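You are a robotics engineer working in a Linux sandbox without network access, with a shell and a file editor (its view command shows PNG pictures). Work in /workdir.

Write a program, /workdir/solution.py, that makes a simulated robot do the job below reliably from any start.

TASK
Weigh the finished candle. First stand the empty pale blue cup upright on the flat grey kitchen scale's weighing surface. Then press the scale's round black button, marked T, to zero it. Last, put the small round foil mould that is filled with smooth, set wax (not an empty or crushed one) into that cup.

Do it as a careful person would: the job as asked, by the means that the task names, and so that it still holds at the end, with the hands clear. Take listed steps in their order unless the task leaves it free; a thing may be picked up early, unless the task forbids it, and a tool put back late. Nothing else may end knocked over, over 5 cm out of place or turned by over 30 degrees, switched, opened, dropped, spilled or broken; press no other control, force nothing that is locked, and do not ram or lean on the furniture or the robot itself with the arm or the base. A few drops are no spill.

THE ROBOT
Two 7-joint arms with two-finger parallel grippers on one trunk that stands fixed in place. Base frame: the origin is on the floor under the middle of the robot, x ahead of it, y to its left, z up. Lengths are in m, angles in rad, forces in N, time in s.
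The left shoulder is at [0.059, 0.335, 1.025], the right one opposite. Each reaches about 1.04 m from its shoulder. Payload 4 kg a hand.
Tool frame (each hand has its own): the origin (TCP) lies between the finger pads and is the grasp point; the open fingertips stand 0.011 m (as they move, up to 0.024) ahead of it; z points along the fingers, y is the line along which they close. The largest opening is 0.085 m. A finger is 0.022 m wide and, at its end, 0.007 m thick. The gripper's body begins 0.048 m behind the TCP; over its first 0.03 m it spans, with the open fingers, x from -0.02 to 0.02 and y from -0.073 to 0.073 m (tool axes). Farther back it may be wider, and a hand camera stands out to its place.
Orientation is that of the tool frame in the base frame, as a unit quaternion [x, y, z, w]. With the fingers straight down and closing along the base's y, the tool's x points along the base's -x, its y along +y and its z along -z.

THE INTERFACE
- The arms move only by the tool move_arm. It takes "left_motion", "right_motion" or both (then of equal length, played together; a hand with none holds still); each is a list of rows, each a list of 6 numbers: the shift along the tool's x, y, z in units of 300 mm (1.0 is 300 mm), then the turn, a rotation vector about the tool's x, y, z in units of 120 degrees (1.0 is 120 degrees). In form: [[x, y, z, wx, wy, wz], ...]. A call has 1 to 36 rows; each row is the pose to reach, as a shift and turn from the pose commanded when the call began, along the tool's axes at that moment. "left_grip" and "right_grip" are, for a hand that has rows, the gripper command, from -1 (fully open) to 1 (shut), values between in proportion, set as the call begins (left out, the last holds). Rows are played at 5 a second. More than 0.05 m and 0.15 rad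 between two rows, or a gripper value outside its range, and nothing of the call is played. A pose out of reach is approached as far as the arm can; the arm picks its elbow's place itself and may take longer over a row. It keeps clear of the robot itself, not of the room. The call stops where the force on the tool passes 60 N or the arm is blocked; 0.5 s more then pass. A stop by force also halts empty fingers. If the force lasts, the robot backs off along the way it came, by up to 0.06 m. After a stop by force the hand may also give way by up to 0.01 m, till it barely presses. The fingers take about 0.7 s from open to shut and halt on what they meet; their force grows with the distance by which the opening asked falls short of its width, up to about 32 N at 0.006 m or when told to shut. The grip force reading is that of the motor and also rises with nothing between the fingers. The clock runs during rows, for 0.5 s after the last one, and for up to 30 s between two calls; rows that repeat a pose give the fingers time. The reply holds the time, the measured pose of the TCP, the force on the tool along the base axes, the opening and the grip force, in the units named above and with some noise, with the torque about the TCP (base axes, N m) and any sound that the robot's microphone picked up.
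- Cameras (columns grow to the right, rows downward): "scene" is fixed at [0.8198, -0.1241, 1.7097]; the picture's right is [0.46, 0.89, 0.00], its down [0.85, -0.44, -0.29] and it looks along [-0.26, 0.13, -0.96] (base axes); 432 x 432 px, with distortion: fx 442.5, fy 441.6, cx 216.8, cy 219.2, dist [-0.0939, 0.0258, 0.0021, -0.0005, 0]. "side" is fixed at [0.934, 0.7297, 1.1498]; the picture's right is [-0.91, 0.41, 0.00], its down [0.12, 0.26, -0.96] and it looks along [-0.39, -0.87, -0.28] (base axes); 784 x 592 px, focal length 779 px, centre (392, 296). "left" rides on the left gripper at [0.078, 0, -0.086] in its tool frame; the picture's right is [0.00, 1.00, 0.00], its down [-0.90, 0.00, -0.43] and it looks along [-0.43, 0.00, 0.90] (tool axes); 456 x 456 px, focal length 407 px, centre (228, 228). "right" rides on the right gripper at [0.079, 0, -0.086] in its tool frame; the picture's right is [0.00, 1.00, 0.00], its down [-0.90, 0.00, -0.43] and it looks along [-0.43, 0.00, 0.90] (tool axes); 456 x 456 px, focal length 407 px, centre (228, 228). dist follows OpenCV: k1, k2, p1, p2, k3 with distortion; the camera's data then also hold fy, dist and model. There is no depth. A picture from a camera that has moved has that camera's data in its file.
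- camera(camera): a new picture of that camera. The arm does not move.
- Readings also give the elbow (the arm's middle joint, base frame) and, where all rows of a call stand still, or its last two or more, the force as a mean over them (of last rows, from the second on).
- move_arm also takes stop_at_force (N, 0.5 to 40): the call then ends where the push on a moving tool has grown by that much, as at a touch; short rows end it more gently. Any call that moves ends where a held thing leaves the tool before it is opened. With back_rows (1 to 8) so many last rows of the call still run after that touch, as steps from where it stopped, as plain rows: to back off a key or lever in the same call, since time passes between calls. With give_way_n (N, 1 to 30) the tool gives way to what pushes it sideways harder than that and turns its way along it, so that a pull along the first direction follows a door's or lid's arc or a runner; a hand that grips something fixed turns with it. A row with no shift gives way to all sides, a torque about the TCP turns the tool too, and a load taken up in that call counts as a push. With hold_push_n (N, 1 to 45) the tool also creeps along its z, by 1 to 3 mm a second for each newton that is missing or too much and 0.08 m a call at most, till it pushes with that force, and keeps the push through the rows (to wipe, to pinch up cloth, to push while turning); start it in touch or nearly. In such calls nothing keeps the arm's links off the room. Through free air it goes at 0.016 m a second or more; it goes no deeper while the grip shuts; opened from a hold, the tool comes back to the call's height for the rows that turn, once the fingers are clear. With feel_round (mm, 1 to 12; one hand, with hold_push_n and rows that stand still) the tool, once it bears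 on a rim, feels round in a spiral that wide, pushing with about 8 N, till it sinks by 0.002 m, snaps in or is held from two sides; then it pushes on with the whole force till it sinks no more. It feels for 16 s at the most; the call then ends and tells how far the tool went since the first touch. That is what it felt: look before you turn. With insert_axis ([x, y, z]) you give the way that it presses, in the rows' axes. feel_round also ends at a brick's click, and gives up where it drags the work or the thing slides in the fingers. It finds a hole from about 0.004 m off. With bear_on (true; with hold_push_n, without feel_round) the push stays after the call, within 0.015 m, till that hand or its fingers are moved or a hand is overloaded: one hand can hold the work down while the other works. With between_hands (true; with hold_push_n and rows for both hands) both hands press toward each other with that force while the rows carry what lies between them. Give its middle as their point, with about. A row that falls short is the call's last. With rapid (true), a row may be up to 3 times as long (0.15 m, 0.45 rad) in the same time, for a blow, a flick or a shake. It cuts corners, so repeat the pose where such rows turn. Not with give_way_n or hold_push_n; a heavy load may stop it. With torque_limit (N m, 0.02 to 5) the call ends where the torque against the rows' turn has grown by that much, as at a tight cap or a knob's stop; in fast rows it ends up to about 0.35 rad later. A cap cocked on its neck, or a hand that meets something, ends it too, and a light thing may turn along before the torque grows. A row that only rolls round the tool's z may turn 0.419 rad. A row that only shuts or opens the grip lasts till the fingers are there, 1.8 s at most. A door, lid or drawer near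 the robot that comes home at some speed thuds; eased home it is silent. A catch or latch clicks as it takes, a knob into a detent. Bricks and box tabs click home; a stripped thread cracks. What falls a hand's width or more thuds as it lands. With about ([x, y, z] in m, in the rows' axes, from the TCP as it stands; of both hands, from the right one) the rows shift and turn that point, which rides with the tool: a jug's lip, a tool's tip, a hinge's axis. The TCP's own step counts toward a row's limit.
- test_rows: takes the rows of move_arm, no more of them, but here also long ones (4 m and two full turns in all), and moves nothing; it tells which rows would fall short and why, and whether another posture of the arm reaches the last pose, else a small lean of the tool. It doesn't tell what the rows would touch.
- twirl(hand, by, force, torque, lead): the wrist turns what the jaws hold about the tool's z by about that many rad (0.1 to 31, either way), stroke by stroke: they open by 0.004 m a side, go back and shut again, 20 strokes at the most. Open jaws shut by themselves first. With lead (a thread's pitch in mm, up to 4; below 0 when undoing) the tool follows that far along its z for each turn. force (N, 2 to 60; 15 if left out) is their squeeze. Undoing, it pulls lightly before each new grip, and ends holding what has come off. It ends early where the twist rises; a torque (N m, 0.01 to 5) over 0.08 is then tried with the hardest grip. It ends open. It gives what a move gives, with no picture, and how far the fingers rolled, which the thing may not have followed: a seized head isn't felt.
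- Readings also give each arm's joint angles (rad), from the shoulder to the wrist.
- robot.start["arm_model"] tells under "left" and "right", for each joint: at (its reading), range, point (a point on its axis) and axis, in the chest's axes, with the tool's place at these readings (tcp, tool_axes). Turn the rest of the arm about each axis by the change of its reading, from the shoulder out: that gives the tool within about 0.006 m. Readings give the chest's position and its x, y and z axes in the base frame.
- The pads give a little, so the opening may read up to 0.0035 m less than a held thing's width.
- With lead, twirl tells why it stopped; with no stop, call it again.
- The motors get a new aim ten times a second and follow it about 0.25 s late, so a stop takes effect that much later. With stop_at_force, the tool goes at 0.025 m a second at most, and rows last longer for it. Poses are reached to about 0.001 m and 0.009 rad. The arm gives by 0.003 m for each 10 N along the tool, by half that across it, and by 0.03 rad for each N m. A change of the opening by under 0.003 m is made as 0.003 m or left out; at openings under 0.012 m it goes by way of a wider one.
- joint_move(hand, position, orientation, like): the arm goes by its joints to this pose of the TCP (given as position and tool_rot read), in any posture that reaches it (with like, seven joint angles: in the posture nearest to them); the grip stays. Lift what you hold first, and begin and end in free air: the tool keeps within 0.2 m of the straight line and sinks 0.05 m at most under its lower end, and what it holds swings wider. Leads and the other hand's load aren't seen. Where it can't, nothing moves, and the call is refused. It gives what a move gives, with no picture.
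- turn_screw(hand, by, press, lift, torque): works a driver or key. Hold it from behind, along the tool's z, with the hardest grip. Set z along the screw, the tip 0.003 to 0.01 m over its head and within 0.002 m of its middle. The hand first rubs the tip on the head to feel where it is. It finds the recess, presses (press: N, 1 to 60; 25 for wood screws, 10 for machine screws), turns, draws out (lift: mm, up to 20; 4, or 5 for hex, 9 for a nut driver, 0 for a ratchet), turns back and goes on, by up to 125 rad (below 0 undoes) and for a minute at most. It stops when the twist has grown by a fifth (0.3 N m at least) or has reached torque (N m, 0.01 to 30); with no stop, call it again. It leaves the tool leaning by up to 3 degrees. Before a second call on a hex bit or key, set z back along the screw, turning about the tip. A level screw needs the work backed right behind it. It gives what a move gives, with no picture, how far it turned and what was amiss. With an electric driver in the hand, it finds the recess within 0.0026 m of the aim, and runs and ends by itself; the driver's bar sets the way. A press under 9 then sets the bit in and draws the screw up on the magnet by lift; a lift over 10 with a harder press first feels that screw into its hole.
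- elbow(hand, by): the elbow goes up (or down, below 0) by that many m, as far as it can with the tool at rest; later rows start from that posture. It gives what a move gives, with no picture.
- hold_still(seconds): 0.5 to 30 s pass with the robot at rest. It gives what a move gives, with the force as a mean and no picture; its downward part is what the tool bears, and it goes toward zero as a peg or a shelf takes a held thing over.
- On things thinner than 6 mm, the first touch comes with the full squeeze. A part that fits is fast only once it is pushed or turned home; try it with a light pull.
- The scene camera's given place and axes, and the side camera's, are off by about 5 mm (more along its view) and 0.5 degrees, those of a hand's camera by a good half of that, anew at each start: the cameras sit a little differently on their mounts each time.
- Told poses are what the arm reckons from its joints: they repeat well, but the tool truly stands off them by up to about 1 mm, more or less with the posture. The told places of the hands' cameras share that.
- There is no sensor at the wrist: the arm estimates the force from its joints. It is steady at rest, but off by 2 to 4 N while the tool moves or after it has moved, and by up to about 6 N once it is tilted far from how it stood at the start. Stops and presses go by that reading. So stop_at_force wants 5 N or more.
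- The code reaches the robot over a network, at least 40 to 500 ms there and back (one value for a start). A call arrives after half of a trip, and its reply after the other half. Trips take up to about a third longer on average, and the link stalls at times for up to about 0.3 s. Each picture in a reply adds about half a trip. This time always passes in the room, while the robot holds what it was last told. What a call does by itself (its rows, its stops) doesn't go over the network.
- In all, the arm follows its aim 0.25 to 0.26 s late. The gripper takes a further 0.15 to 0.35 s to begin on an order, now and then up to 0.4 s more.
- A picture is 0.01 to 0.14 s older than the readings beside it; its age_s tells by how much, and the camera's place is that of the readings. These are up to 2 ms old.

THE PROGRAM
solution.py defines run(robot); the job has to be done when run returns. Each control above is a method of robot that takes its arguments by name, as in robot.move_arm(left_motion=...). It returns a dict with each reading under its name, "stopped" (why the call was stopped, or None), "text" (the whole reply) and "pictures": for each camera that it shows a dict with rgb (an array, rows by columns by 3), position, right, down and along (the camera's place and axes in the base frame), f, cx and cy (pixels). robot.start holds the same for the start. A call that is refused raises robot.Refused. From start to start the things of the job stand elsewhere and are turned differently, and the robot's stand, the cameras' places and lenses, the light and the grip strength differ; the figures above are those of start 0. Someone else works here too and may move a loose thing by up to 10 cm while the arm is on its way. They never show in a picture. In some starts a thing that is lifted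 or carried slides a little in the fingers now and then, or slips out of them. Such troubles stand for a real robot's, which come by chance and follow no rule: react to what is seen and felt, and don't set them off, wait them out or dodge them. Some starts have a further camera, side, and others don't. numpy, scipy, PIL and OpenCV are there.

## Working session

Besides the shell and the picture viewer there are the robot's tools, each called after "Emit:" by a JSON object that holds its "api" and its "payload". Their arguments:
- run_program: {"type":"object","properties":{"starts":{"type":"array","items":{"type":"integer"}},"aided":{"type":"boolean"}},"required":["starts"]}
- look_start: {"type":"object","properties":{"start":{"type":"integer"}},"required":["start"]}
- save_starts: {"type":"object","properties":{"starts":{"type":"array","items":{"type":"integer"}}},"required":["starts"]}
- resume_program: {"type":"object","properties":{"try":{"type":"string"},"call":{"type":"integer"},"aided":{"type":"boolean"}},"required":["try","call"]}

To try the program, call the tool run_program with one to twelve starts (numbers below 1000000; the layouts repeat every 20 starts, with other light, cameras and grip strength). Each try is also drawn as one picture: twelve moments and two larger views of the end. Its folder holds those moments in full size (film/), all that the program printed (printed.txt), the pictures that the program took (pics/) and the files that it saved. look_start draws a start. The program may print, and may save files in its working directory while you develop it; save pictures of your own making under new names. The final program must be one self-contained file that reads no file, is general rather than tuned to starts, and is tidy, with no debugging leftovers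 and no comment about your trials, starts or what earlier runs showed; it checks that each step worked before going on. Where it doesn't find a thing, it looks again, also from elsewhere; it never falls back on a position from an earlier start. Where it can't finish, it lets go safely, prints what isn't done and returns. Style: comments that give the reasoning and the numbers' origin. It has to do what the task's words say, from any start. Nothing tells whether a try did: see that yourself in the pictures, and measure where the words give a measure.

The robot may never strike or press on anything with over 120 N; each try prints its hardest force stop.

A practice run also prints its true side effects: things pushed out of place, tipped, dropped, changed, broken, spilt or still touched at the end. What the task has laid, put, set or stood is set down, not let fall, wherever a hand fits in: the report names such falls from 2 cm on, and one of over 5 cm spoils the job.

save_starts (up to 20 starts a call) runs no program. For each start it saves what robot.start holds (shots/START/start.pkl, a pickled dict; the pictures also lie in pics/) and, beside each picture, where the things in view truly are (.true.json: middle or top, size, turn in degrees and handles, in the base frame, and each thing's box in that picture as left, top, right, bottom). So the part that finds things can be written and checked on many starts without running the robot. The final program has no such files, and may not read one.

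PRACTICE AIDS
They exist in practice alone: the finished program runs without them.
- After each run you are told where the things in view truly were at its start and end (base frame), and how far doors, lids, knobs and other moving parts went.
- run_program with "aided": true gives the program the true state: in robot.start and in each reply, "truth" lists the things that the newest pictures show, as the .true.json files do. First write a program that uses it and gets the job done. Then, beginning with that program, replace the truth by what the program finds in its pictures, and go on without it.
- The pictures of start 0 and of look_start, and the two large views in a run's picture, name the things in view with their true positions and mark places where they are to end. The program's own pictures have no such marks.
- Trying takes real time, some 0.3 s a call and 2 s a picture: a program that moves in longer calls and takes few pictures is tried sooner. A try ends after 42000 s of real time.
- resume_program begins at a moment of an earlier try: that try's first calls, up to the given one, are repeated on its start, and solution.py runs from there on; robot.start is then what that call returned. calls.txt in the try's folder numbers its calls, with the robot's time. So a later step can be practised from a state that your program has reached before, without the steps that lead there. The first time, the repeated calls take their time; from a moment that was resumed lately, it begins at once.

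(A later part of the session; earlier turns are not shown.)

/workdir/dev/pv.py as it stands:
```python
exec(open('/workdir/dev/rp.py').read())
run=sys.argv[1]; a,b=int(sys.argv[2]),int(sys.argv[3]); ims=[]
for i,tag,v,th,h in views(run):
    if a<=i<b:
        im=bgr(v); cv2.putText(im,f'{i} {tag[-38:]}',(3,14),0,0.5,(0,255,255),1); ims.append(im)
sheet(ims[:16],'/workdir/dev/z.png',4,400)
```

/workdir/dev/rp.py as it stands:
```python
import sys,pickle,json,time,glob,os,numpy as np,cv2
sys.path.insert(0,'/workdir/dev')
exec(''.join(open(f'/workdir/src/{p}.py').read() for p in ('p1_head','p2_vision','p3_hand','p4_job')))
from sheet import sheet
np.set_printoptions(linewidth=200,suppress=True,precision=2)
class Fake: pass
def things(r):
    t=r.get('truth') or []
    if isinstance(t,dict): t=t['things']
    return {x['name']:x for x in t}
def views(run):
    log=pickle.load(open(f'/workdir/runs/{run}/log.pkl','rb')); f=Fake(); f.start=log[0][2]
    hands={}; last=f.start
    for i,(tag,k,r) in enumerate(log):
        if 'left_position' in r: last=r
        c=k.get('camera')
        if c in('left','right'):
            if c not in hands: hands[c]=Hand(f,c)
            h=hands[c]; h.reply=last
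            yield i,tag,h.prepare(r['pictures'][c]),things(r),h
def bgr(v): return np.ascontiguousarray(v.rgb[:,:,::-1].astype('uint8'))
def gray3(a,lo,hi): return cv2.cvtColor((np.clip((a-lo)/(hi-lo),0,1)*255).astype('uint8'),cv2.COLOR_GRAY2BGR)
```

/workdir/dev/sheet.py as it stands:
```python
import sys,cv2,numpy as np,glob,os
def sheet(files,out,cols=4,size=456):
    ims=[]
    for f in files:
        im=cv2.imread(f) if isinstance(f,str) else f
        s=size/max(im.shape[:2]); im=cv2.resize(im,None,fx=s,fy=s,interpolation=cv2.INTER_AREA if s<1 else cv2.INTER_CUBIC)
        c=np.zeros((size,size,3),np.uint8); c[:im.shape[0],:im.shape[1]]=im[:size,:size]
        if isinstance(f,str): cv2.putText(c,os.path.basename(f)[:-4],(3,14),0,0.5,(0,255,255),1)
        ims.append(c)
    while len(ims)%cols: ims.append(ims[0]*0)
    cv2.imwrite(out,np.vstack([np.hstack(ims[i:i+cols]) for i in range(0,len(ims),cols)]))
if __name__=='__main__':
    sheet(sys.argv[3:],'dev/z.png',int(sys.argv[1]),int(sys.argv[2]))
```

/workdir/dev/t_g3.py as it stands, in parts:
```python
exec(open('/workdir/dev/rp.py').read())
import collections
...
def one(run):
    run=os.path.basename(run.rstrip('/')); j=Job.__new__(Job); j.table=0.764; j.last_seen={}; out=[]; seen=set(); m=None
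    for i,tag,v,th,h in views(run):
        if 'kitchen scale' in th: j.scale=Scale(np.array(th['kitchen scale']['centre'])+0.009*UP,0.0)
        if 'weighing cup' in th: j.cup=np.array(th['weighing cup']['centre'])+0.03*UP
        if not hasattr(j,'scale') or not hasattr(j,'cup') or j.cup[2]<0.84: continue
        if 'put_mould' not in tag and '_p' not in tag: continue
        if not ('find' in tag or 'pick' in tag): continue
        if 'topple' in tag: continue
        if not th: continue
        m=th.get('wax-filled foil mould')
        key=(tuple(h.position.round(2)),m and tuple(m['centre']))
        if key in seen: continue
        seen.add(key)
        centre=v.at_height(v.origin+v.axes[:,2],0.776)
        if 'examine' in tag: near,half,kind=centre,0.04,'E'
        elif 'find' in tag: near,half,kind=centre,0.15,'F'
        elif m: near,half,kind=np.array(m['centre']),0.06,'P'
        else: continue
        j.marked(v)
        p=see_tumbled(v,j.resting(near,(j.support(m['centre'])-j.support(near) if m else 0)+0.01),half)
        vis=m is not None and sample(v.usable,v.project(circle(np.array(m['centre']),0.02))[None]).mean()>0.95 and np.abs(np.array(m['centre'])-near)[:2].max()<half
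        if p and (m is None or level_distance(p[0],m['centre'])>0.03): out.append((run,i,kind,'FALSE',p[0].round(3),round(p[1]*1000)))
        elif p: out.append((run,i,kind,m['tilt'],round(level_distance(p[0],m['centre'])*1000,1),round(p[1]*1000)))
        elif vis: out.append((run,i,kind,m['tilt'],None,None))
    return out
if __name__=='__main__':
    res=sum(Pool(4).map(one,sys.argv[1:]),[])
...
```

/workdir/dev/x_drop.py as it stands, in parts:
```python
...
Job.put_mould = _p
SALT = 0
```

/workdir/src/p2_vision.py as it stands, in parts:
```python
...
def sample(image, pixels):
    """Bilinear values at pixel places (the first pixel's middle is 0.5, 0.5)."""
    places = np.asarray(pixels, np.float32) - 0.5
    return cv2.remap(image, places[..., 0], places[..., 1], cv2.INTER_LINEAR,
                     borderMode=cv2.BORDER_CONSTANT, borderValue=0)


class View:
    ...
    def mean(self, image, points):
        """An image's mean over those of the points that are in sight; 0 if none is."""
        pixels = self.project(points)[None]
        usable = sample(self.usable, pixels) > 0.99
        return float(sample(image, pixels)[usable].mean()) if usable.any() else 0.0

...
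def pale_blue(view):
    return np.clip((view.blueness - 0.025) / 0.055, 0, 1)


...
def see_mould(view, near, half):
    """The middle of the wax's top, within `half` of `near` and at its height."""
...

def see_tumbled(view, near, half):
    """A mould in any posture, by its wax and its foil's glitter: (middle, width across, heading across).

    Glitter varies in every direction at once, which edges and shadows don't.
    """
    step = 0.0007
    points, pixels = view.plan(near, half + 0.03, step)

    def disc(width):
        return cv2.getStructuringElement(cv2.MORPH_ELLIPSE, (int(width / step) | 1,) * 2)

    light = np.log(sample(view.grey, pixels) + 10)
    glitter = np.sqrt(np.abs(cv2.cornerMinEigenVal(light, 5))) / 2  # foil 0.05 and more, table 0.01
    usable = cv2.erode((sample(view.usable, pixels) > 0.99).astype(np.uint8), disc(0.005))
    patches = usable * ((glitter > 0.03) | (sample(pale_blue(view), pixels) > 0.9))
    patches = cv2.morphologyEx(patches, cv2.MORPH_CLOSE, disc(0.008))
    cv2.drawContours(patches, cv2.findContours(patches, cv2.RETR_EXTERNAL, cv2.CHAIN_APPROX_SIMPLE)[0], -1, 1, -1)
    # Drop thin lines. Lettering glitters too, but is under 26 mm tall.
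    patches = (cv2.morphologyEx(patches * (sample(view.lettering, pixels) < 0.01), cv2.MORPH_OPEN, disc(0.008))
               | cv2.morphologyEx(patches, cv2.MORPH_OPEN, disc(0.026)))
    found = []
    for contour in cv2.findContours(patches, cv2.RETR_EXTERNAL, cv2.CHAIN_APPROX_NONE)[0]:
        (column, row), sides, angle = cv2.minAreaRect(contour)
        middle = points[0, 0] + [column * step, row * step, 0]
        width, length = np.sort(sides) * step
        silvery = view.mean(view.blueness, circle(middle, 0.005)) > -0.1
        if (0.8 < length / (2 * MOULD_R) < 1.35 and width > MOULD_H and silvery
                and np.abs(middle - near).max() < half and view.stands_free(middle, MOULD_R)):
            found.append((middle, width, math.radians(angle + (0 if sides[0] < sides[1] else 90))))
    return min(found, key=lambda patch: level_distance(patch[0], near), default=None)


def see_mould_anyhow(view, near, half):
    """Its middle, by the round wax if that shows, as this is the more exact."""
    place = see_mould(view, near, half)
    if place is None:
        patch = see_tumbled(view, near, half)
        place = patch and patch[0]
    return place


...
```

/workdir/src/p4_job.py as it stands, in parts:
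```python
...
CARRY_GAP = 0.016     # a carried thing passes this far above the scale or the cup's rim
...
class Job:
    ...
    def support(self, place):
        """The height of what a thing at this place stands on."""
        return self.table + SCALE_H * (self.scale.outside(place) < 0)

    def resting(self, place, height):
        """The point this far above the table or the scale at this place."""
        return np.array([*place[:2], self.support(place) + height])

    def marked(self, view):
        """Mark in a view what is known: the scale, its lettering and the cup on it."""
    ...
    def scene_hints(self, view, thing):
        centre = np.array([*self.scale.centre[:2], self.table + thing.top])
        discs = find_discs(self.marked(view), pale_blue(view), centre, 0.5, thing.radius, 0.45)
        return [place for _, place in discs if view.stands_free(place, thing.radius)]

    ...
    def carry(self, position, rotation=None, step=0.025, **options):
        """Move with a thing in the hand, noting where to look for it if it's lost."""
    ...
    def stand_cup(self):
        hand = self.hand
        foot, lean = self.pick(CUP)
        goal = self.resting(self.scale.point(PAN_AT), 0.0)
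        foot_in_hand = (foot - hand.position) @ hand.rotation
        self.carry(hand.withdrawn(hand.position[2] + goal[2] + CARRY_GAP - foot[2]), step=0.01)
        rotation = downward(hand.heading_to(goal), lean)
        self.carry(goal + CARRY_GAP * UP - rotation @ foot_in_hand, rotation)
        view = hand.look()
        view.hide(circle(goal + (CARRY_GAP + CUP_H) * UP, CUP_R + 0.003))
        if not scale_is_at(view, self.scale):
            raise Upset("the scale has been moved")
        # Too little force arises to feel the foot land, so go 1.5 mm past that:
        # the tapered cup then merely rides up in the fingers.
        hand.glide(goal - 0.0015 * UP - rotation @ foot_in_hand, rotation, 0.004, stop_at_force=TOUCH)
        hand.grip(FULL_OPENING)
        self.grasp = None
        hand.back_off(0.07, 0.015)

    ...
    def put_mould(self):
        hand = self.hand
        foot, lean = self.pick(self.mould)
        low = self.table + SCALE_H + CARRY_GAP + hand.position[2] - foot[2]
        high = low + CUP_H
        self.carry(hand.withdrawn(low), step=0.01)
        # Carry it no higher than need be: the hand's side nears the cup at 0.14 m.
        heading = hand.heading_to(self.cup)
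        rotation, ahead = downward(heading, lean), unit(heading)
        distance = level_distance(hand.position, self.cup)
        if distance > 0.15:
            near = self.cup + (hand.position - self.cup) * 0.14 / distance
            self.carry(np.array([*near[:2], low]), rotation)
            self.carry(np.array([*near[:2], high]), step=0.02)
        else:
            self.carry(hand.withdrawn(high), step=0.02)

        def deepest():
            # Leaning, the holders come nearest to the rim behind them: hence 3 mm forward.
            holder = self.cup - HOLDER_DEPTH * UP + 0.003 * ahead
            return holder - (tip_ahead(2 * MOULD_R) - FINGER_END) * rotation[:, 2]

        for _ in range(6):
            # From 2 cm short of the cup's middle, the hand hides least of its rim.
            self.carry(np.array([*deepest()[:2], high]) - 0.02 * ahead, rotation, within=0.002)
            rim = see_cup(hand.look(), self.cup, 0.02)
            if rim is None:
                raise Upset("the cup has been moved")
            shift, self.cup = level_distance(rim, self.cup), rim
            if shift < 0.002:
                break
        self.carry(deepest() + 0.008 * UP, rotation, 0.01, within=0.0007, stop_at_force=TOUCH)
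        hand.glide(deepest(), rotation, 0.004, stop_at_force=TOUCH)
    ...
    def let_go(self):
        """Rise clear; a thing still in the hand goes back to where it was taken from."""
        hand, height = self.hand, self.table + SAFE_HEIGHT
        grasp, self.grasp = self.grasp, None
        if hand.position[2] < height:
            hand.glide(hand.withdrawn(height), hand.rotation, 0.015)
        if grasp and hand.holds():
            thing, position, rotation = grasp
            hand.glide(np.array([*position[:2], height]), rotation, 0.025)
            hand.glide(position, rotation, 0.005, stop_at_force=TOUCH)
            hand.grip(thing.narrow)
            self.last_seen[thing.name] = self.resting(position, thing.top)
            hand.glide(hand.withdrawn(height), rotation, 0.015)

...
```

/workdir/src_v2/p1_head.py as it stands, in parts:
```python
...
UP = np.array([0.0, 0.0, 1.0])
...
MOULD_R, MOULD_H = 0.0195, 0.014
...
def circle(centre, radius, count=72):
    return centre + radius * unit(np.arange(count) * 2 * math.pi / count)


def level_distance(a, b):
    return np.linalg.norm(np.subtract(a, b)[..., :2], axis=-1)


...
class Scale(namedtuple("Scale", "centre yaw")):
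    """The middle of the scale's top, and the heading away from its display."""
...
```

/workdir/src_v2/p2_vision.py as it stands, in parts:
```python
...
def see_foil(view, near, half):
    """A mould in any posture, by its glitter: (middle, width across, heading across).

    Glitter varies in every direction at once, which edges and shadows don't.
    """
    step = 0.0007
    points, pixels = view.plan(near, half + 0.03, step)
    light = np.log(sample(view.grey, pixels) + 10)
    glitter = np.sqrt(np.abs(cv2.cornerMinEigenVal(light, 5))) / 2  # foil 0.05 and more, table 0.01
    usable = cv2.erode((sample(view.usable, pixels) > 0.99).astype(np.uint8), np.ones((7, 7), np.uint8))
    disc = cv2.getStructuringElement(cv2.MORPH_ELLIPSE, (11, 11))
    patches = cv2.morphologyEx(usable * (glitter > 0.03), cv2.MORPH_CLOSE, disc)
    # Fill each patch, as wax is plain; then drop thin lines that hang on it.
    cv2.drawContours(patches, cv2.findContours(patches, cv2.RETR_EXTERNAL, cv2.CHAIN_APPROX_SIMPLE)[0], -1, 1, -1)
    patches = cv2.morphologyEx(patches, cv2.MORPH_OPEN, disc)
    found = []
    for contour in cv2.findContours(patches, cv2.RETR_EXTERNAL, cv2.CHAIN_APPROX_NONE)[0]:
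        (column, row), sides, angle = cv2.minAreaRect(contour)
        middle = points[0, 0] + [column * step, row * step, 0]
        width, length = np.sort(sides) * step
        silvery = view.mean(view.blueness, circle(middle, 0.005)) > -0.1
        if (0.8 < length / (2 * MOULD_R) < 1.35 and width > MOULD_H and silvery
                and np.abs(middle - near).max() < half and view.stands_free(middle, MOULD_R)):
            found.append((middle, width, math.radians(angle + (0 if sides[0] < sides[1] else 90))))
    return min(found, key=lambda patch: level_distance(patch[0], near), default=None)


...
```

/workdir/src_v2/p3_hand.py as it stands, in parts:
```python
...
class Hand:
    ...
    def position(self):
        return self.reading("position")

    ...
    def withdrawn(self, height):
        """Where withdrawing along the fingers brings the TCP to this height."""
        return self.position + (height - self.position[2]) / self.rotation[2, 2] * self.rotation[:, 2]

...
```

Emit:
{"api": "run_program", "payload": {"starts": [2,5,7,8], "aided": true}}

```text
start 2: the program ran to its end; ended at 301 s after 191 calls; force stops 0; side effects: none; picture: runs/019_start2/film.png
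truly, at the start (base frame, m): weighing cup middle [0.783, 0.236, 0.794], turned 92.0 degrees; kitchen scale pan top [0.718, -0.05, 0.782], turned -90.0 degrees; kitchen scale tare button middle [0.614, -0.105, 0.783], slid to -0.0 (shut 0.0, open 0.002); wax-filled foil mould middle [0.543, 0.053, 0.771], turned 123.0 degrees; foil mould middle [0.614, 0.395, 0.767], turned 58.0 degrees; sponge middle [0.6, -0.28, 0.78]; foil mould middle [0.691, 0.405, 0.767], turned -81.0 degrees; kitchen scale middle [0.7, -0.05, 0.773], turned -90.0 degrees; foil mould middle [0.689, 0.447, 0.767], turned -119.0 degrees; foil mould middle [0.727, 0.464, 0.767], turned 138.0 degrees
truly, at the end (base frame, m): weighing cup middle [0.718, -0.051, 0.812], turned 70.0 degrees; kitchen scale pan top [0.718, -0.05, 0.782], turned -90.0 degrees; kitchen scale tare button middle [0.614, -0.105, 0.783], slid to -0.0 (shut 0.0, open 0.002); wax-filled foil mould middle [0.719, -0.051, 0.793], turned -21.0 degrees; steel spoon middle [0.529, 0.627, 0.769], turned -89.0 degrees; foil mould middle [0.614, 0.395, 0.767], turned 58.0 degrees; cooling tray middle [0.62, -0.52, 0.772], turned -94.0 degrees; sponge middle [0.6, -0.28, 0.78]
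truly, parts that move: kitchen scale tare button slides from 0 (shut) to 2 (open) mm: -0 at the start, -0 to 2 on the way, -0 at the end; upper organiser drawer slides from 0 (shut) to 85 (open) mm: 0 at the start, 0 to 0 on the way, 0 at the end; lower organiser drawer slides from 0 (shut) to 85 (open) mm: 0 at the start, 0 to 0 on the way, 0 at the end
DROP 1 (array([ 50., 113.]), 0.783, 86)
Looking again: dropped on purpose.
Looking again: the wax-filled mould had to be laid flat.
DROP 2 (array([157., 174.]), 0.783, 86)
Looking again: dropped on purpose.
Looking again: the wax-filled mould has been moved.
Looking again: the wax-filled mould had to be laid flat.
DROP 3 (array([-117.,   94.]), 0.771, 180)
Looking again: dropped on purpose.
DROP 4 (array([ -7., 119.]), 0.771, 180)
Looking again: dropped on purpose.
DROP 5 (array([-121.,   92.]), 0.771, 180)
Looking again: dropped on purpose.
Done.

start 5: the program ran to its end; ended at 870 s after 472 calls; force stops 0; side effects: filled mould on the floor; picture: runs/019_start5/film.png
truly, at the start (base frame, m): weighing cup middle [0.642, 0.162, 0.794], turned 14.0 degrees; kitchen scale pan top [0.718, -0.05, 0.782], turned -90.0 degrees; kitchen scale tare button middle [0.614, -0.105, 0.783], slid to -0.0 (shut 0.0, open 0.002); wax-filled foil mould middle [0.586, 0.302, 0.771], turned 178.0 degrees; foil mould middle [0.614, 0.395, 0.767], turned 58.0 degrees; foil mould middle [0.691, 0.405, 0.767], turned -81.0 degrees; foil mould middle [0.689, 0.447, 0.767], turned -119.0 degrees; foil mould middle [0.727, 0.464, 0.767], turned 138.0 degrees
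truly, at the end (base frame, m): weighing cup middle [0.719, -0.051, 0.812], turned 0.0 degrees; kitchen scale pan top [0.718, -0.05, 0.782], turned -90.0 degrees; kitchen scale tare button middle [0.614, -0.105, 0.783], slid to -0.0 (shut 0.0, open 0.002); wax-filled foil mould middle [-0.124, 0.32, 0.019], turned 20.0 degrees; steel spoon middle [0.529, 0.627, 0.769], turned -89.0 degrees; cooling tray middle [0.62, -0.52, 0.772], turned -94.0 degrees; foil mould middle [0.614, 0.395, 0.767], turned 58.0 degrees; sponge middle [0.6, -0.28, 0.78]
truly, parts that move: kitchen scale tare button slides from 0 (shut) to 2 (open) mm: -0 at the start, -0 to 2 on the way, -0 at the end; upper organiser drawer slides from 0 (shut) to 85 (open) mm: 0 at the start, 0 to 0 on the way, 0 at the end; lower organiser drawer slides from 0 (shut) to 85 (open) mm: 0 at the start, 0 to 0 on the way, 0 at the end
DROP 1 (array([  0., 112.]), 0.771, 0)
Looking again: dropped on purpose.
 70 t112.8 _p/grip l n3 p[0.5821, -0.0013, 0.8733] F[-0.8, -1.6, -1.5] w0.0552 0.1 ask 0.0550  thud
DROP 2 (array([-675., -336.]), 0.019, 86)
Looking again: dropped on purpose.
Looking again: the wax-filled mould isn't to be seen.
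Looking again: the wax-filled mould isn't to be seen.
Looking again: the wax-filled mould isn't to be seen.
Looking again: the wax-filled mould isn't to be seen.
Looking again: the wax-filled mould isn't to be seen.
Looking again: the wax-filled mould isn't to be seen.
Looking again: the wax-filled mould isn't to be seen.
Looking again: the wax-filled mould isn't to be seen.
Looking again: the wax-filled mould isn't to be seen.
Looking again: the wax-filled mould isn't to be seen.
Looking again: the wax-filled mould isn't to be seen.
Looking again: the wax-filled mould isn't to be seen.
Looking again: the wax-filled mould isn't to be seen.
Looking again: the wax-filled mould isn't to be seen.
Looking again: the wax-filled mould isn't to be seen.
Looking again: the wax-filled mould isn't to be seen.
Looking again: the wax-filled mould isn't to be seen.
Looking again: the wax-filled mould isn't to be seen.
Looking again: the wax-filled mould isn't to be seen.
Looking again: the wax-filled mould isn't to be seen.
Not done: putting the mould into the cup.

start 7: the program ran to its end; ended at 272 s after 172 calls; force stops 0; side effects: none; picture: runs/019_start7/film.png
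truly, at the start (base frame, m): weighing cup middle [0.627, 0.244, 0.794], turned 3.0 degrees; kitchen scale pan top [0.768, -0.05, 0.782], turned -90.0 degrees; kitchen scale tare button middle [0.664, -0.105, 0.783], slid to -0.0 (shut 0.0, open 0.002); wax-filled foil mould middle [0.777, 0.24, 0.771], turned -157.0 degrees
truly, at the end (base frame, m): weighing cup middle [0.766, -0.05, 0.812], turned -9.0 degrees; kitchen scale pan top [0.768, -0.05, 0.782], turned -90.0 degrees; kitchen scale tare button middle [0.664, -0.105, 0.783], slid to -0.0 (shut 0.0, open 0.002); wax-filled foil mould middle [0.771, -0.053, 0.793], turned -113.0 degrees
truly, parts that move: kitchen scale tare button slides from 0 (shut) to 2 (open) mm: -0 at the start, -0 to 2 on the way, -0 at the end; upper organiser drawer slides from 0 (shut) to 85 (open) mm: 0 at the start, 0 to 0 on the way, 0 at the end; lower organiser drawer slides from 0 (shut) to 85 (open) mm: 0 at the start, 0 to 0 on the way, 0 at the end
Looking again: the cup has been moved.
DROP 1 (array([-97.,  65.]), 0.789, 0)
Looking again: dropped on purpose.
DROP 2 (array([-103.,   23.]), 0.789, 0)
Looking again: dropped on purpose.
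DROP 3 (array([-27., 126.]), 0.771, 0)
Looking again: dropped on purpose.
DROP 4 (array([-117.,  109.]), 0.783, 86)
Looking again: dropped on purpose.
Looking again: the wax-filled mould had to be laid flat.
DROP 5 None
Looking again: dropped on purpose.
Done.

start 8: the program ran to its end; ended at 805 s after 467 calls; force stops 0; side effects: none; picture: runs/019_start8/film.png
truly, at the start (base frame, m): weighing cup middle [0.803, 0.312, 0.794], turned 130.0 degrees; kitchen scale pan top [0.768, 0.0, 0.782], turned -90.0 degrees; kitchen scale tare button middle [0.664, -0.055, 0.783], slid to -0.0 (shut 0.0, open 0.002); wax-filled foil mould middle [0.589, 0.165, 0.771], turned 69.0 degrees; sponge middle [0.65, -0.23, 0.78]
truly, at the end (base frame, m): weighing cup middle [0.768, 0.0, 0.812], turned 107.0 degrees; kitchen scale pan top [0.768, 0.0, 0.782], turned -90.0 degrees; kitchen scale tare button middle [0.664, -0.055, 0.783], slid to -0.0 (shut 0.0, open 0.002); wax-filled foil mould middle [0.572, 0.094, 0.771], turned 105.0 degrees
truly, parts that move: kitchen scale tare button slides from 0 (shut) to 2 (open) mm: -0 at the start, -0 to 2 on the way, -0 at the end; upper organiser drawer slides from 0 (shut) to 85 (open) mm: 0 at the start, 0 to 0 on the way, 0 at the end; lower organiser drawer slides from 0 (shut) to 85 (open) mm: 0 at the start, 0 to 0 on the way, 0 at the end
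DROP 1 None
Looking again: dropped on purpose.
 65 t101.9 _p/carry/go l n10 p[0.5555, 0.1018, 0.8872] F[-1.5, -0.3, -2.1] w0.0357 0.1  stopped in row 7 (left hand): the held thing left the tool; the commanded pose is 
Looking again: the move was stopped: stopped in row 7 (left hand): the held thing left the tool; the commanded pose is now the measured one.
Looking again: the wax-filled mould isn't to be seen.
Looking again: the wax-filled mould isn't to be seen.
Looking again: the wax-filled mould isn't to be seen.
Looking again: the wax-filled mould isn't to be seen.
Looking again: the wax-filled mould isn't to be seen.
Looking again: the wax-filled mould isn't to be seen.
Looking again: the wax-filled mould isn't to be seen.
Looking again: the wax-filled mould isn't to be seen.
Looking again: the wax-filled mould isn't to be seen.
Looking again: the wax-filled mould isn't to be seen.
Looking again: the wax-filled mould isn't to be seen.
Looking again: the wax-filled mould isn't to be seen.
Looking again: the wax-filled mould isn't to be seen.
Looking again: the wax-filled mould isn't to be seen.
Looking again: the wax-filled mould isn't to be seen.
Looking again: the wax-filled mould isn't to be seen.
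Looking again: the wax-filled mould isn't to be seen.
Looking again: the wax-filled mould isn't to be seen.
Looking again: the wax-filled mould isn't to be seen.
Looking again: the wax-filled mould isn't to be seen.
Not done: putting the mould into the cup.
```

```bash
cd /workdir && grep -n "left the tool" -B3 -A 45 runs/019_start8/trace.txt | cut -c1-220 | head -70; python dev/pv.py 019_start8 66 90
```

```text
112-       see_mould None
113-       see_tumbled (array([0.60123094, 0.0785925 , 0.7722487 ]), np.float64(0.041615569305419924), 1.8925468995516332)
114- 64 t100.1 _p/pick/grip l n3 p[0.5976, 0.0806, 0.7889] F[-0.2, -0.5, -1.5] w0.038 17.4 ask 0.0360  
115: 65 t101.9 _p/carry/go l n10 p[0.5555, 0.1018, 0.8872] F[-1.5, -0.3, -2.1] w0.0357 0.1  stopped in row 7 (left hand): the held thing left the tool; the commanded pose is now the measured one 
116:Looking again: the move was stopped: stopped in row 7 (left hand): the held thing left the tool; the commanded pose is now the measured one.
117- 66 t103.0 let_go l n3 p[0.5532, 0.1027, 0.8917] F[-0.1, -1.7, -3.1] w0.0357 0.0   
118- 67 t105.8 inspect/views_of_scale/look_from_above/go l n11 p[0.6999, 0.0133, 1.0389] F[-0.6, -0.6, -2.5] w0.0847 0.2 ask 0.0850  
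119- 68 inspect/views_of_scale/look_from_above/look camera {'camera': 'left'} ('weighing', [0.768, 0.0, 0.812], 0) ('wax-fill', [0.572, 0.094, 0.771], 180)
120-       see_button None
121-       see_button [ 0.663  -0.0553  0.7814]
122-       see_scale (array([ 0.7491, -0.0009,  0.7784]), np.float64(6.282))
123-       see_cup [ 7.670e-01 -8.000e-04  8.405e-01]
124-       roughness 0.0146
125-       reads_zero True
126- 69 t108.5 _p/pick/find/look_from_above/go l n10 p[0.5261, 0.1157, 0.9808] F[0.9, -1.6, -2.0] w0.0847 0.1 ask 0.0850  
127- 70 _p/pick/find/look_from_above/look camera {'camera': 'left'} ('weighing', [0.768, 0.0, 0.812], 0) ('wax-fill', [0.572, 0.094, 0.771], 180)
128-       see_mould None
129-       see_tumbled None
130- 71 t112.8 _p/pick/find/hints/park/go l n18 p[0.348, 0.4541, 1.1046] F[0.7, -2.0, -0.5] w0.0847 0.1   
131- 72 _p/pick/find/hints/scene camera {'camera': 'scene'} ('weighing', [0.768, 0.0, 0.812], 0) ('wax-fill', [0.572, 0.094, 0.771], 180)
132- 73 t117.1 _p/pick/find/look_from_above/go l n18 p[0.55, 0.1136, 0.9796] F[0.1, -0.8, -1.7] w0.0847 0.1 ask 0.0850  
133- 74 _p/pick/find/look_from_above/look camera {'camera': 'left'} ('weighing', [0.768, 0.0, 0.812], 0) ('wax-fill', [0.572, 0.094, 0.771], 180)
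134-       see_mould None
135-       see_tumbled None
136- 75 t119.8 _p/pick/find/look_from_above/go l n10 p[0.5485, 0.3025, 0.9808] F[2.3, -2.5, -3.2] w0.0847 0.0 ask 0.0850  
137- 76 _p/pick/find/look_from_above/look camera {'camera': 'left'} ('weighing', [0.768, 0.0, 0.812], 0) ('wax-fill', [0.572, 0.094, 0.771], 180)
138-       see_mould None
139-       see_tumbled None
140- 77 t123.9 _p/pick/find/look_from_above/go l n17 p[0.556, -0.0791, 0.982] F[-1.4, 0.7, -1.8] w0.0847 0.1 ask 0.0850  
141- 78 _p/pick/find/look_from_above/look camera {'camera': 'left'} ('weighing', [0.768, 0.0, 0.812], 0) ('wax-fill', [0.572, 0.094, 0.771], 180)
142-       see_mould None
143-       see_tumbled None
144- 79 t127.0 _p/pick/find/look_from_above/go l n12 p[0.7298, 0.1094, 0.9801] F[0.6, -2.5, -0.9] w0.0847 0.0 ask 0.0850  
145- 80 _p/pick/find/look_from_above/look camera {'camera': 'left'} ('weighing', [0.768, 0.0, 0.812], 0) ('wax-fill', [0.572, 0.094, 0.771], 180)
146-       see_mould None
147-       see_tumbled None
148- 81 t129.7 _p/pick/find/look_from_above/go l n10 p[0.727, 0.3016, 0.9826] F[-0.4, -0.9, -2.9] w0.0847 0.1 ask 0.0850  
149- 82 _p/pick/find/look_from_above/look camera {'camera': 'left'} ('weighing', [0.768, 0.0, 0.812], 0) ('wax-fill', [0.572, 0.094, 0.771], 180)
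150-       see_mould None
151-       see_tumbled None
152- 83 t133.8 _p/pick/find/look_from_above/go l n17 p[0.7326, -0.0827, 0.9802] F[-0.9, -1.4, -1.8] w0.0847 0.1 ask 0.0850  
153- 84 _p/pick/find/look_from_above/look camera {'camera': 'left'} ('weighing', [0.768, 0.0, 0.812], 0) ('wax-fill', [0.572, 0.094, 0.771], 180)
154-       see_mould None
155-       see_tumbled None
156- 85 t136.9 _p/pick/find/look_from_above/go l n12 p[0.5579, -0.2743, 0.9819] F[0.2, -0.7, -1.6] w0.0847 0.2 ask 0.0850  
157- 86 _p/pick/find/look_from_above/look camera {'camera': 'left'} ('weighing', [0.768, 0.0, 0.812], 0) ('wax-fill', [0.572, 0.094, 0.771], 180)
158-       see_mould None
159-       see_tumbled None
160-Looking again: the wax-filled mould isn't to be seen.
161- 87 t140.6 inspect/views_of_scale/look_from_above/go l n15 p[0.7003, 0.0142, 1.0364] F[0.7, -1.3, -0.9] w0.0847 0.1 ask 0.0850  
```

View /workdir/dev/z.png

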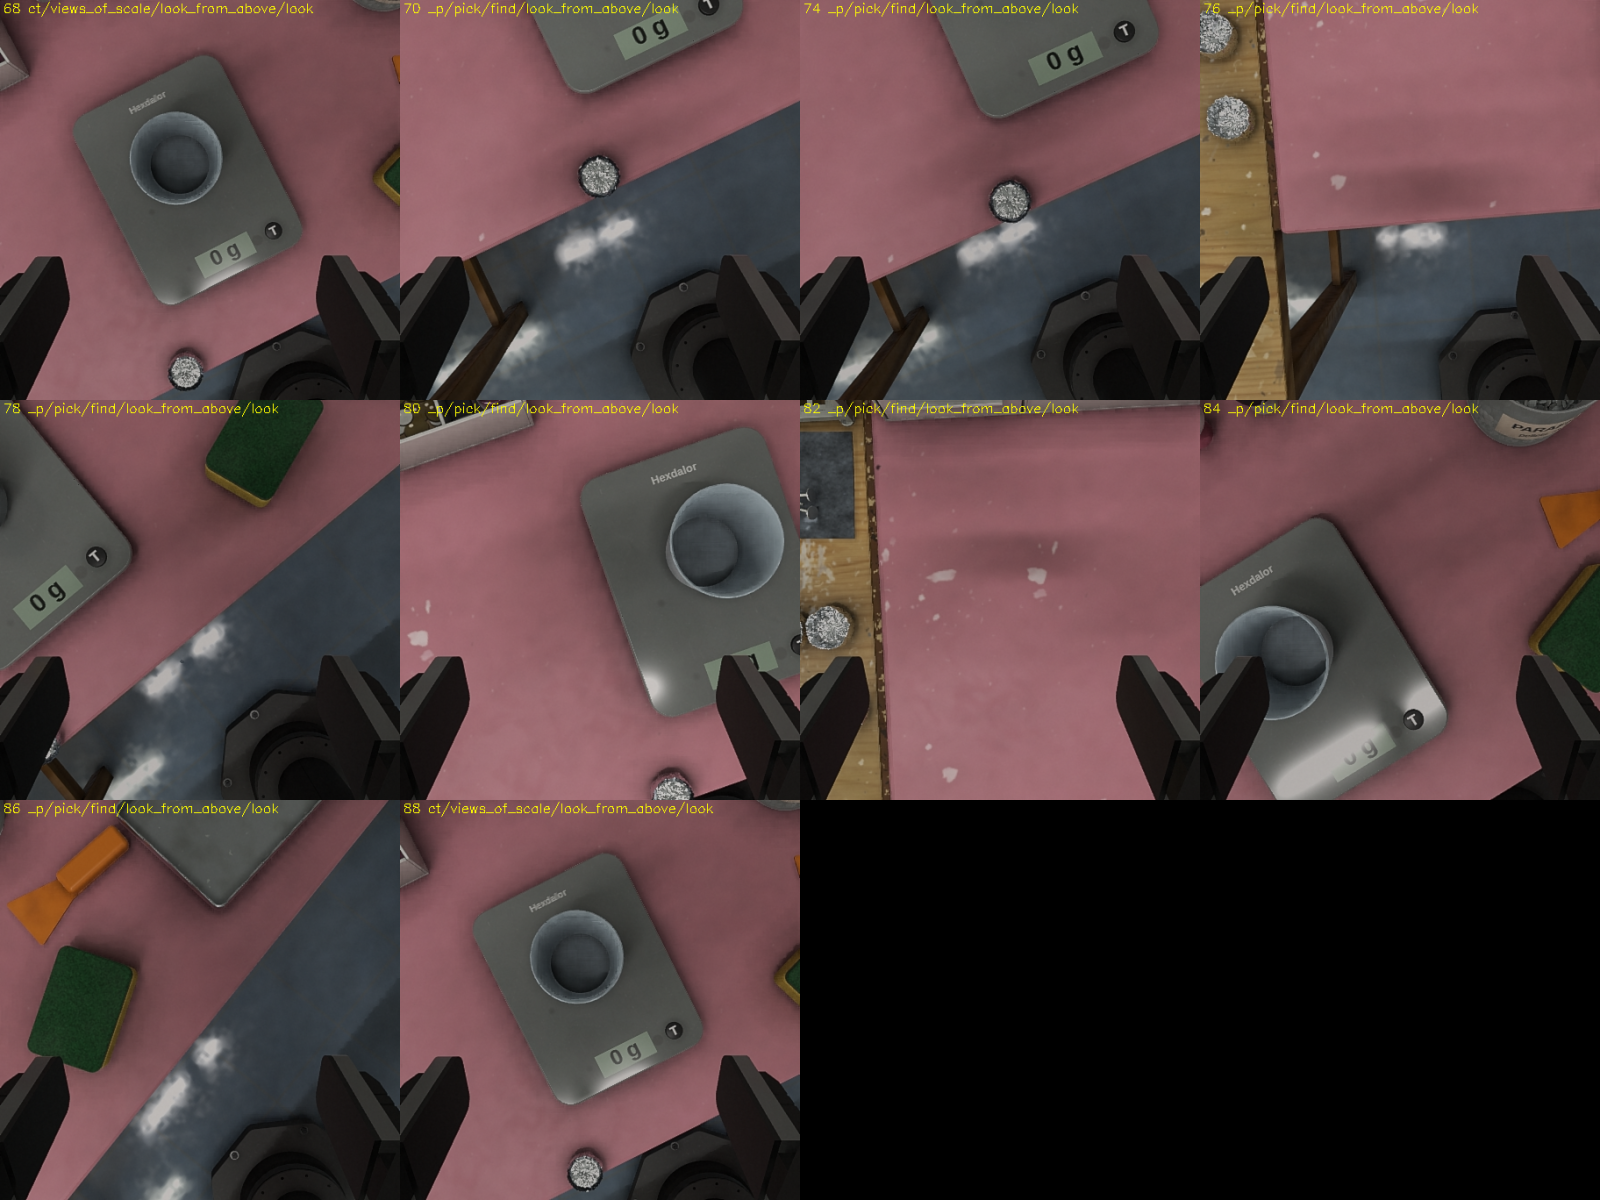

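```bash
cd /workdir && python - <<'E'
p='/workdir/src/p2_vision.py'; s=open(p).read()
s=s.replace('''    patches = usable * ((glitter > 0.03) | (sample(pale_blue(view), pixels) > 0.9))
    patches = cv2.morphologyEx(patches, cv2.MORPH_CLOSE, disc(0.008))
''','''    wax = (sample(pale_blue(view), pixels) > 0.9).astype(np.uint8)
    wax = cv2.morphologyEx(wax, cv2.MORPH_TOPHAT, disc(0.045))  # the floor is blue too, but wider
    patches = cv2.morphologyEx(usable * ((glitter > 0.03) | wax), cv2.MORPH_CLOSE, disc(0.008))
''')
open(p,'w').write(s)
E
R=$(ls -d runs/009*/log.pkl runs/01[0-9]*/log.pkl | xargs -n1 dirname); time python dev/t_g3.py $R
```

```text
('E', 86) 8 / 8 err [1.4  2.07 2.7 ] w [21. 22. 23.] [] worst ('018_start2', 97)
('E', 180) 14 / 14 err [2.25 3.47 3.6 ] w [39. 40. 42.] [] worst ('018_start8', 245)
('F', 0) 50 / 51 err [1.95 3.8  6.7 ] w [34. 39. 41.] [('012_start12', 41)] worst ('019_start7', 82)
('F', 31) 3 / 3 err [2.8  4.16 4.5 ] w [41. 41. 43.] [] worst ('018_start5', 65)
('F', 86) 28 / 28 err [2.15 3.92 5.9 ] w [20. 23. 36.] [] worst ('019_start2', 87)
('F', 180) 23 / 25 err [2.8  5.58 6.6 ] w [37. 40. 41.] [('019_start8', 70), ('019_start8', 190)] worst ('018_start8', 87)
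('P', 0) 125 / 131 err [1.4  2.86 5.9 ] w [39. 40. 42.] [('009_start10', 50), ('009_start10', 55), ('009_start8', 45), ('012_start12', 43), ('018_start8', 45), ('019_start8', 44)] worst ('019_start7', 90)
('P', 31) 5 / 5 err [1.4  1.82 1.9 ] w [41. 41. 42.] [] worst ('018_start5', 148)
('P', 86) 6 / 7 err [1.2 1.7 1.9] w [21. 23. 25.] [('019_start2', 95)] worst ('019_start2', 89)
('P', 180) 31 / 31 err [1.1 1.8 2. ] w [38. 41. 43.] [] worst ('018_start5', 297)
real	0m19.426s
user	0m34.657s
sys	0m2.394s
```

```bash
cd /workdir && sed -i "s/if 'examine' in tag:/if 'examine' in tag or 'it_lies' in tag:/" dev/t_g3.py && cat > dev/t_g4.py <<'E'
exec(open('/workdir/dev/rp.py').read())
src=open('/workdir/src/p2_vision.py').read(); a=src.index('def see_tumbled'); b=src.index('def see_mould_anyhow')
exec(src[a:b].replace("    found = []\n","    found = []; global DBG; DBG=(sample(view.rgb,pixels),glitter,wax,patches)\n").replace("        if (0.8 <","        print('   cand',middle,width,length,silvery,view.mean(view.ground, circle(middle, 1.6 * MOULD_R)))\n        if (0.8 <"))
ims=[]
for arg in sys.argv[1:]:
    run,n=arg.split(':'); j=Job.__new__(Job); j.table=0.764
    for i,tag,v,th,h in views(run):
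        if 'kitchen scale' in th: j.scale=Scale(np.array(th['kitchen scale']['centre'])+0.009*UP,0.0)
        if 'weighing cup' in th: j.cup=np.array(th['weighing cup']['centre'])+0.03*UP
        if i==int(n):
            m=th['wax-filled foil mould']; print(arg,m['centre'])
            print(see_tumbled(j.marked(v),j.resting(m['centre'],0.01),0.05))
            rgb,g,w,p=DBG
            ims+= [np.ascontiguousarray(rgb[:,:,::-1].astype('uint8')),gray3(g,0,0.06),gray3(w.astype(float),0,1),gray3(p.astype(float),0,1)]; break
sheet(ims,'/workdir/dev/z.png',8,230)
E
python dev/t_g4.py 019_start8:70 019_start8:190 019_start8:44 012_start12:41 009_start10:50 019_start7:90 019_start2:95 018_start7:77
```

```text
019_start8:70 [0.572, 0.094, 0.771]
   cand [0.51 0.14 0.77] 0.007 0.0077 True 0.0
   cand [0.56 0.12 0.77] 0.06420724258422851 0.10546765289306641 True 0.3472222089767456
None
019_start8:190 [0.572, 0.094, 0.771]
   cand [0.51 0.14 0.77] 0.0084 0.0091 True 0.0
   cand [0.56 0.12 0.77] 0.06610242614746094 0.10382030944824219 True 0.3472222089767456
None
019_start8:44 [0.589, 0.165, 0.771]
   cand [0.58 0.17 0.77] 0.041920652389526365 0.06350159225463867 True 0.5833333134651184
None
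012_start12:41 [0.573, 0.006, 0.771]
   cand [0.52 0.02 0.77] 0.007 0.0077 True 0.0
   cand [0.56 0.04 0.77] 0.05681171417236328 0.10429226684570313 True 0.3758680522441864
None
009_start10:50 [0.53, 0.093, 0.771]
   cand [0.49 0.15 0.77] 0.03219999465942383 0.04059999465942383 False 0.30342742800712585
   cand [0.5  0.07 0.77] 0.07164183731079102 0.11933798370361327 True 0.2361111044883728
None
019_start7:90 [0.647, -0.027, 0.789]
   cand [ 0.65 -0.03  0.79] 0.040587930297851564 0.04999244995117187 True 1.0
(array([ 0.65, -0.03,  0.79]), np.float64(0.040587930297851564), 0.7853981633974483)
019_start2:95 [0.858, 0.124, 0.783]
   cand [0.9  0.19 0.77] 0.007 0.0077 False 0.3499999940395355
   cand [0.89 0.19 0.77] 0.006929645919799805 0.006929645919799805 False 0.3529411852359772
   cand [0.91 0.16 0.77] 0.03201227340698242 0.04280238151550293 True 0.0826958566904068
   cand [0.93 0.14 0.77] 0.007 0.0161 False 0.0
   cand [0.92 0.13 0.77] 0.010889444160461425 0.011384419441223145 False 0.0
   cand [0.94 0.12 0.77] 0.0063 0.0161 True 0.0
   cand [0.87 0.12 0.77] 0.0259 0.0651 True 0.4848058223724365
   cand [0.91 0.09 0.77] 0.0133 0.0224 True 0.2521023154258728
   cand [0.93 0.09 0.77] 0.0154 0.0168 True 0.3812499940395355
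None
018_start7:77 [0.649, -0.028, 0.789]
   cand [ 0.65 -0.03  0.79] 0.03959797973632812 0.048012548828125 True 1.0
(array([ 0.65, -0.03,  0.79]), np.float64(0.03959797973632812), 0.7853981633974483)
```

View /workdir/dev/z.png

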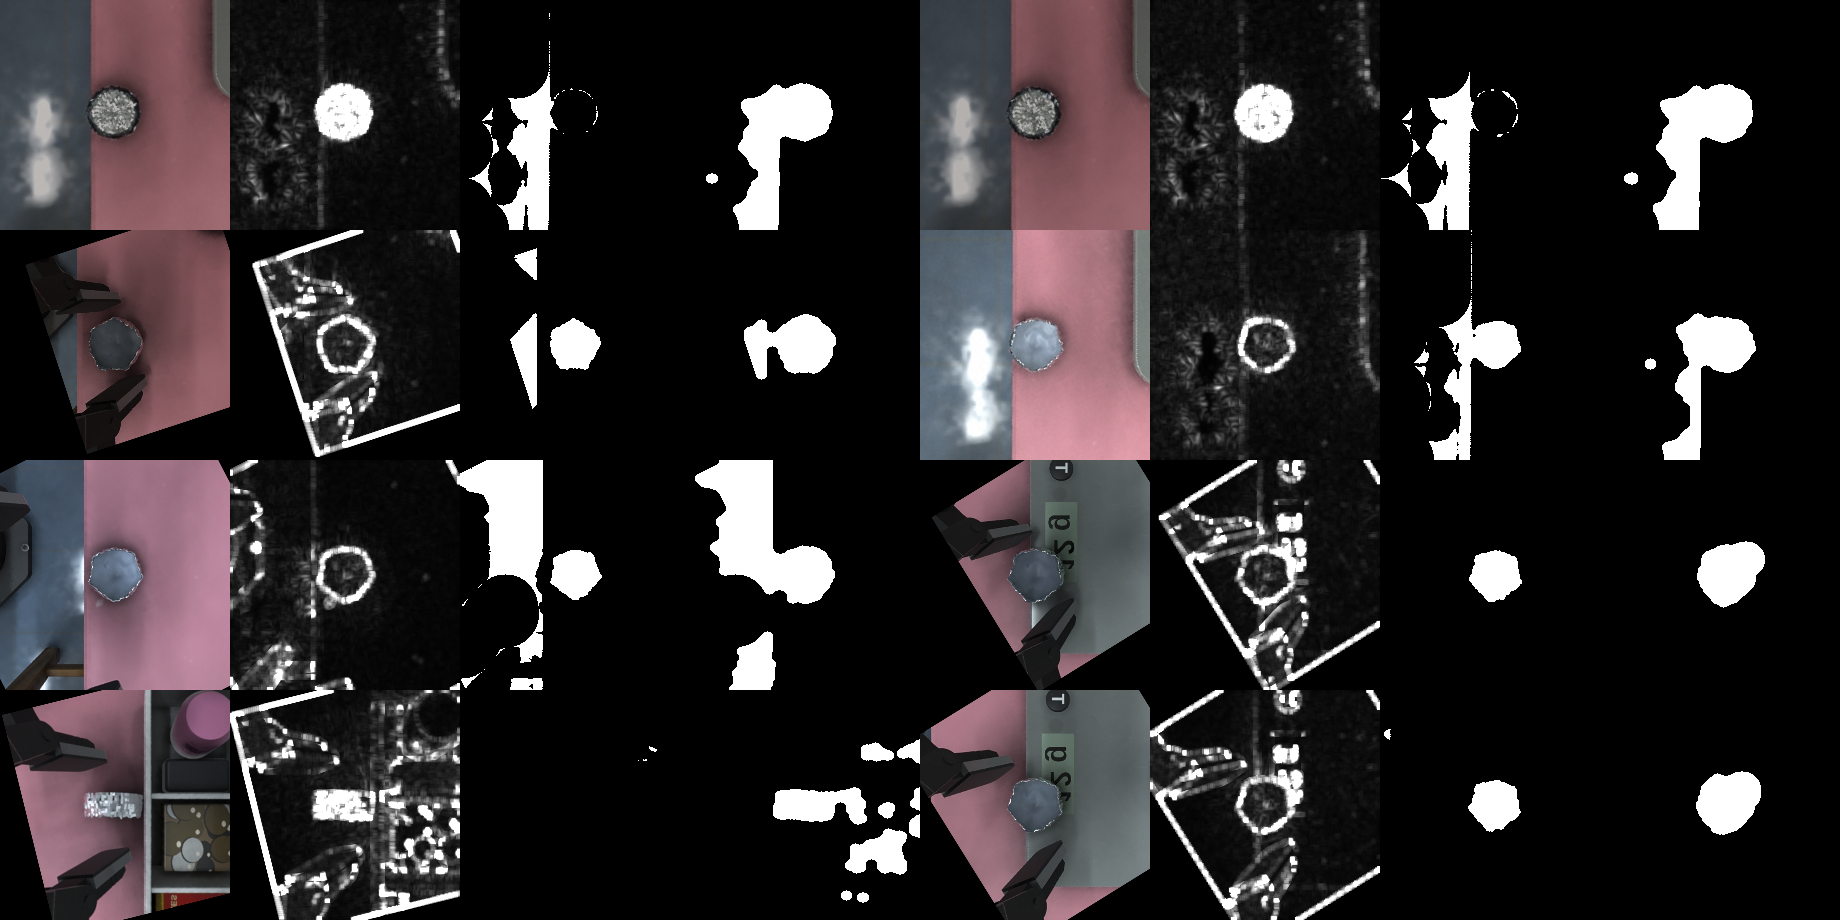

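```bash
cd /workdir && python - <<'E'
p='/workdir/src/p2_vision.py'; s=open(p).read()
s=s.replace('''    wax = (sample(pale_blue(view), pixels) > 0.9).astype(np.uint8)
    wax = cv2.morphologyEx(wax, cv2.MORPH_TOPHAT, disc(0.045))  # the floor is blue too, but wider
    patches = cv2.morphologyEx(usable * ((glitter > 0.03) | wax), cv2.MORPH_CLOSE, disc(0.008))
''','''    patches = cv2.morphologyEx(usable * (glitter > 0.03), cv2.MORPH_CLOSE, disc(0.008))
    # Fill each patch, as the wax within the foil's edge is plain.
''')
s=s.replace("A mould in any posture, by its wax and its foil's glitter:","A mould in any posture, by its glitter:")
open(p,'w').write(s)
p='dev/t_g3.py'; s=open(p).read()
s=s.replace("        elif vis: out.append((run,i,kind,m['tilt'],None,None))","""        elif vis:
            q=see_mould(v,j.resting(near,(j.support(m['centre'])-j.support(near))+0.01),half)
            out.append((run,i,kind,m['tilt'],None if q is None else round(level_distance(q,m['centre'])*1000,1),99))""")
open(p,'w').write(s)
E
R=$(ls -d runs/009*/log.pkl runs/01[0-9]*/log.pkl | xargs -n1 dirname); time python dev/t_g3.py $R
```

```text
('E', 0) 4 / 4 err [2.4  4.53 5.1 ] w [39.  39.5 41. ] [] worst ('019_start7', 84)
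('E', 86) 12 / 12 err [1.4 1.8 2.7] w [21. 22. 25.] [] worst ('018_start2', 97)
('E', 180) 18 / 18 err [1.8  3.43 3.6 ] w [38. 40. 42.] [] worst ('018_start8', 245)
('F', 0) 51 / 51 err [1.5 2.8 6.7] w [38. 40. 99.] [] worst ('019_start7', 82)
('F', 31) 3 / 3 err [2.8  4.16 4.5 ] w [41. 41. 43.] [] worst ('018_start5', 65)
('F', 86) 27 / 27 err [ 2.3  4.  12.6] w [20. 23. 31.] [] worst ('010_start0', 82)
('F', 180) 25 / 25 err [1.9  5.36 6.6 ] w [37. 40. 41.] [] worst ('018_start8', 87)
('P', 0) 127 / 127 err [1.4  2.62 5.9 ] w [39. 40. 99.] [] worst ('019_start7', 90)
('P', 31) 5 / 5 err [1.4  1.82 1.9 ] w [41. 41. 42.] [] worst ('018_start5', 148)
('P', 86) 2 / 3 err [0.6  0.68 0.7 ] w [21. 22. 23.] [('019_start2', 95)] worst ('019_start2', 93)
('P', 180) 27 / 27 err [1.1  1.64 2.  ] w [39. 41. 43.] [] worst ('018_start5', 297)
real	0m15.343s
user	0m28.143s
sys	0m1.645s
```

```bash
cd /workdir && python - <<'E'
p='/workdir/src/p4_job.py'; s=open(p).read()
s=s.replace("self.carry(hand.withdrawn(hand.position[2] + goal[2] + CARRY_GAP - foot[2]), step=0.01)","self.carry(hand.position + (goal[2] + CARRY_GAP - foot[2]) * UP, step=0.01, within=0.005)")
s=s.replace("self.carry(hand.withdrawn(low), step=0.01)","self.carry(at_level(hand.position, low), step=0.01, within=0.005)")
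s=s.replace("np.array([*near[:2], low])","at_level(near, low)").replace("np.array([*near[:2], high])","at_level(near, high)")
s=s.replace("np.array([*deepest()[:2], high])","at_level(deepest(), high)").replace("np.array([*position[:2], height])","at_level(position, height)")
s=s.replace("np.array([*place[:2], self.support(place) + height])","at_level(place, self.support(place) + height)")
s=s.replace("np.array([*self.scale.centre[:2], self.table + thing.top])","at_level(self.scale.centre, self.table + thing.top)")
open(p,'w').write(s)
p='/workdir/src/p1_head.py'; s=open(p).read()
s=s.replace('''def level_distance(a, b):''','''def at_level(place, height):
    return np.array([place[0], place[1], height])


def level_distance(a, b):''')
open(p,'w').write(s)
E
grep -n ":2\]" src/p4_job.py; sed -i 's/^SALT = 0/SALT = 1/' dev/x_drop.py; dev/mk.sh dev dev/x_drop.py
```

```text
178:        start -= [*max(tips, key=lambda corner: corner @ way)[:2], tips[:, 2].min()]
1147 solution.py
```

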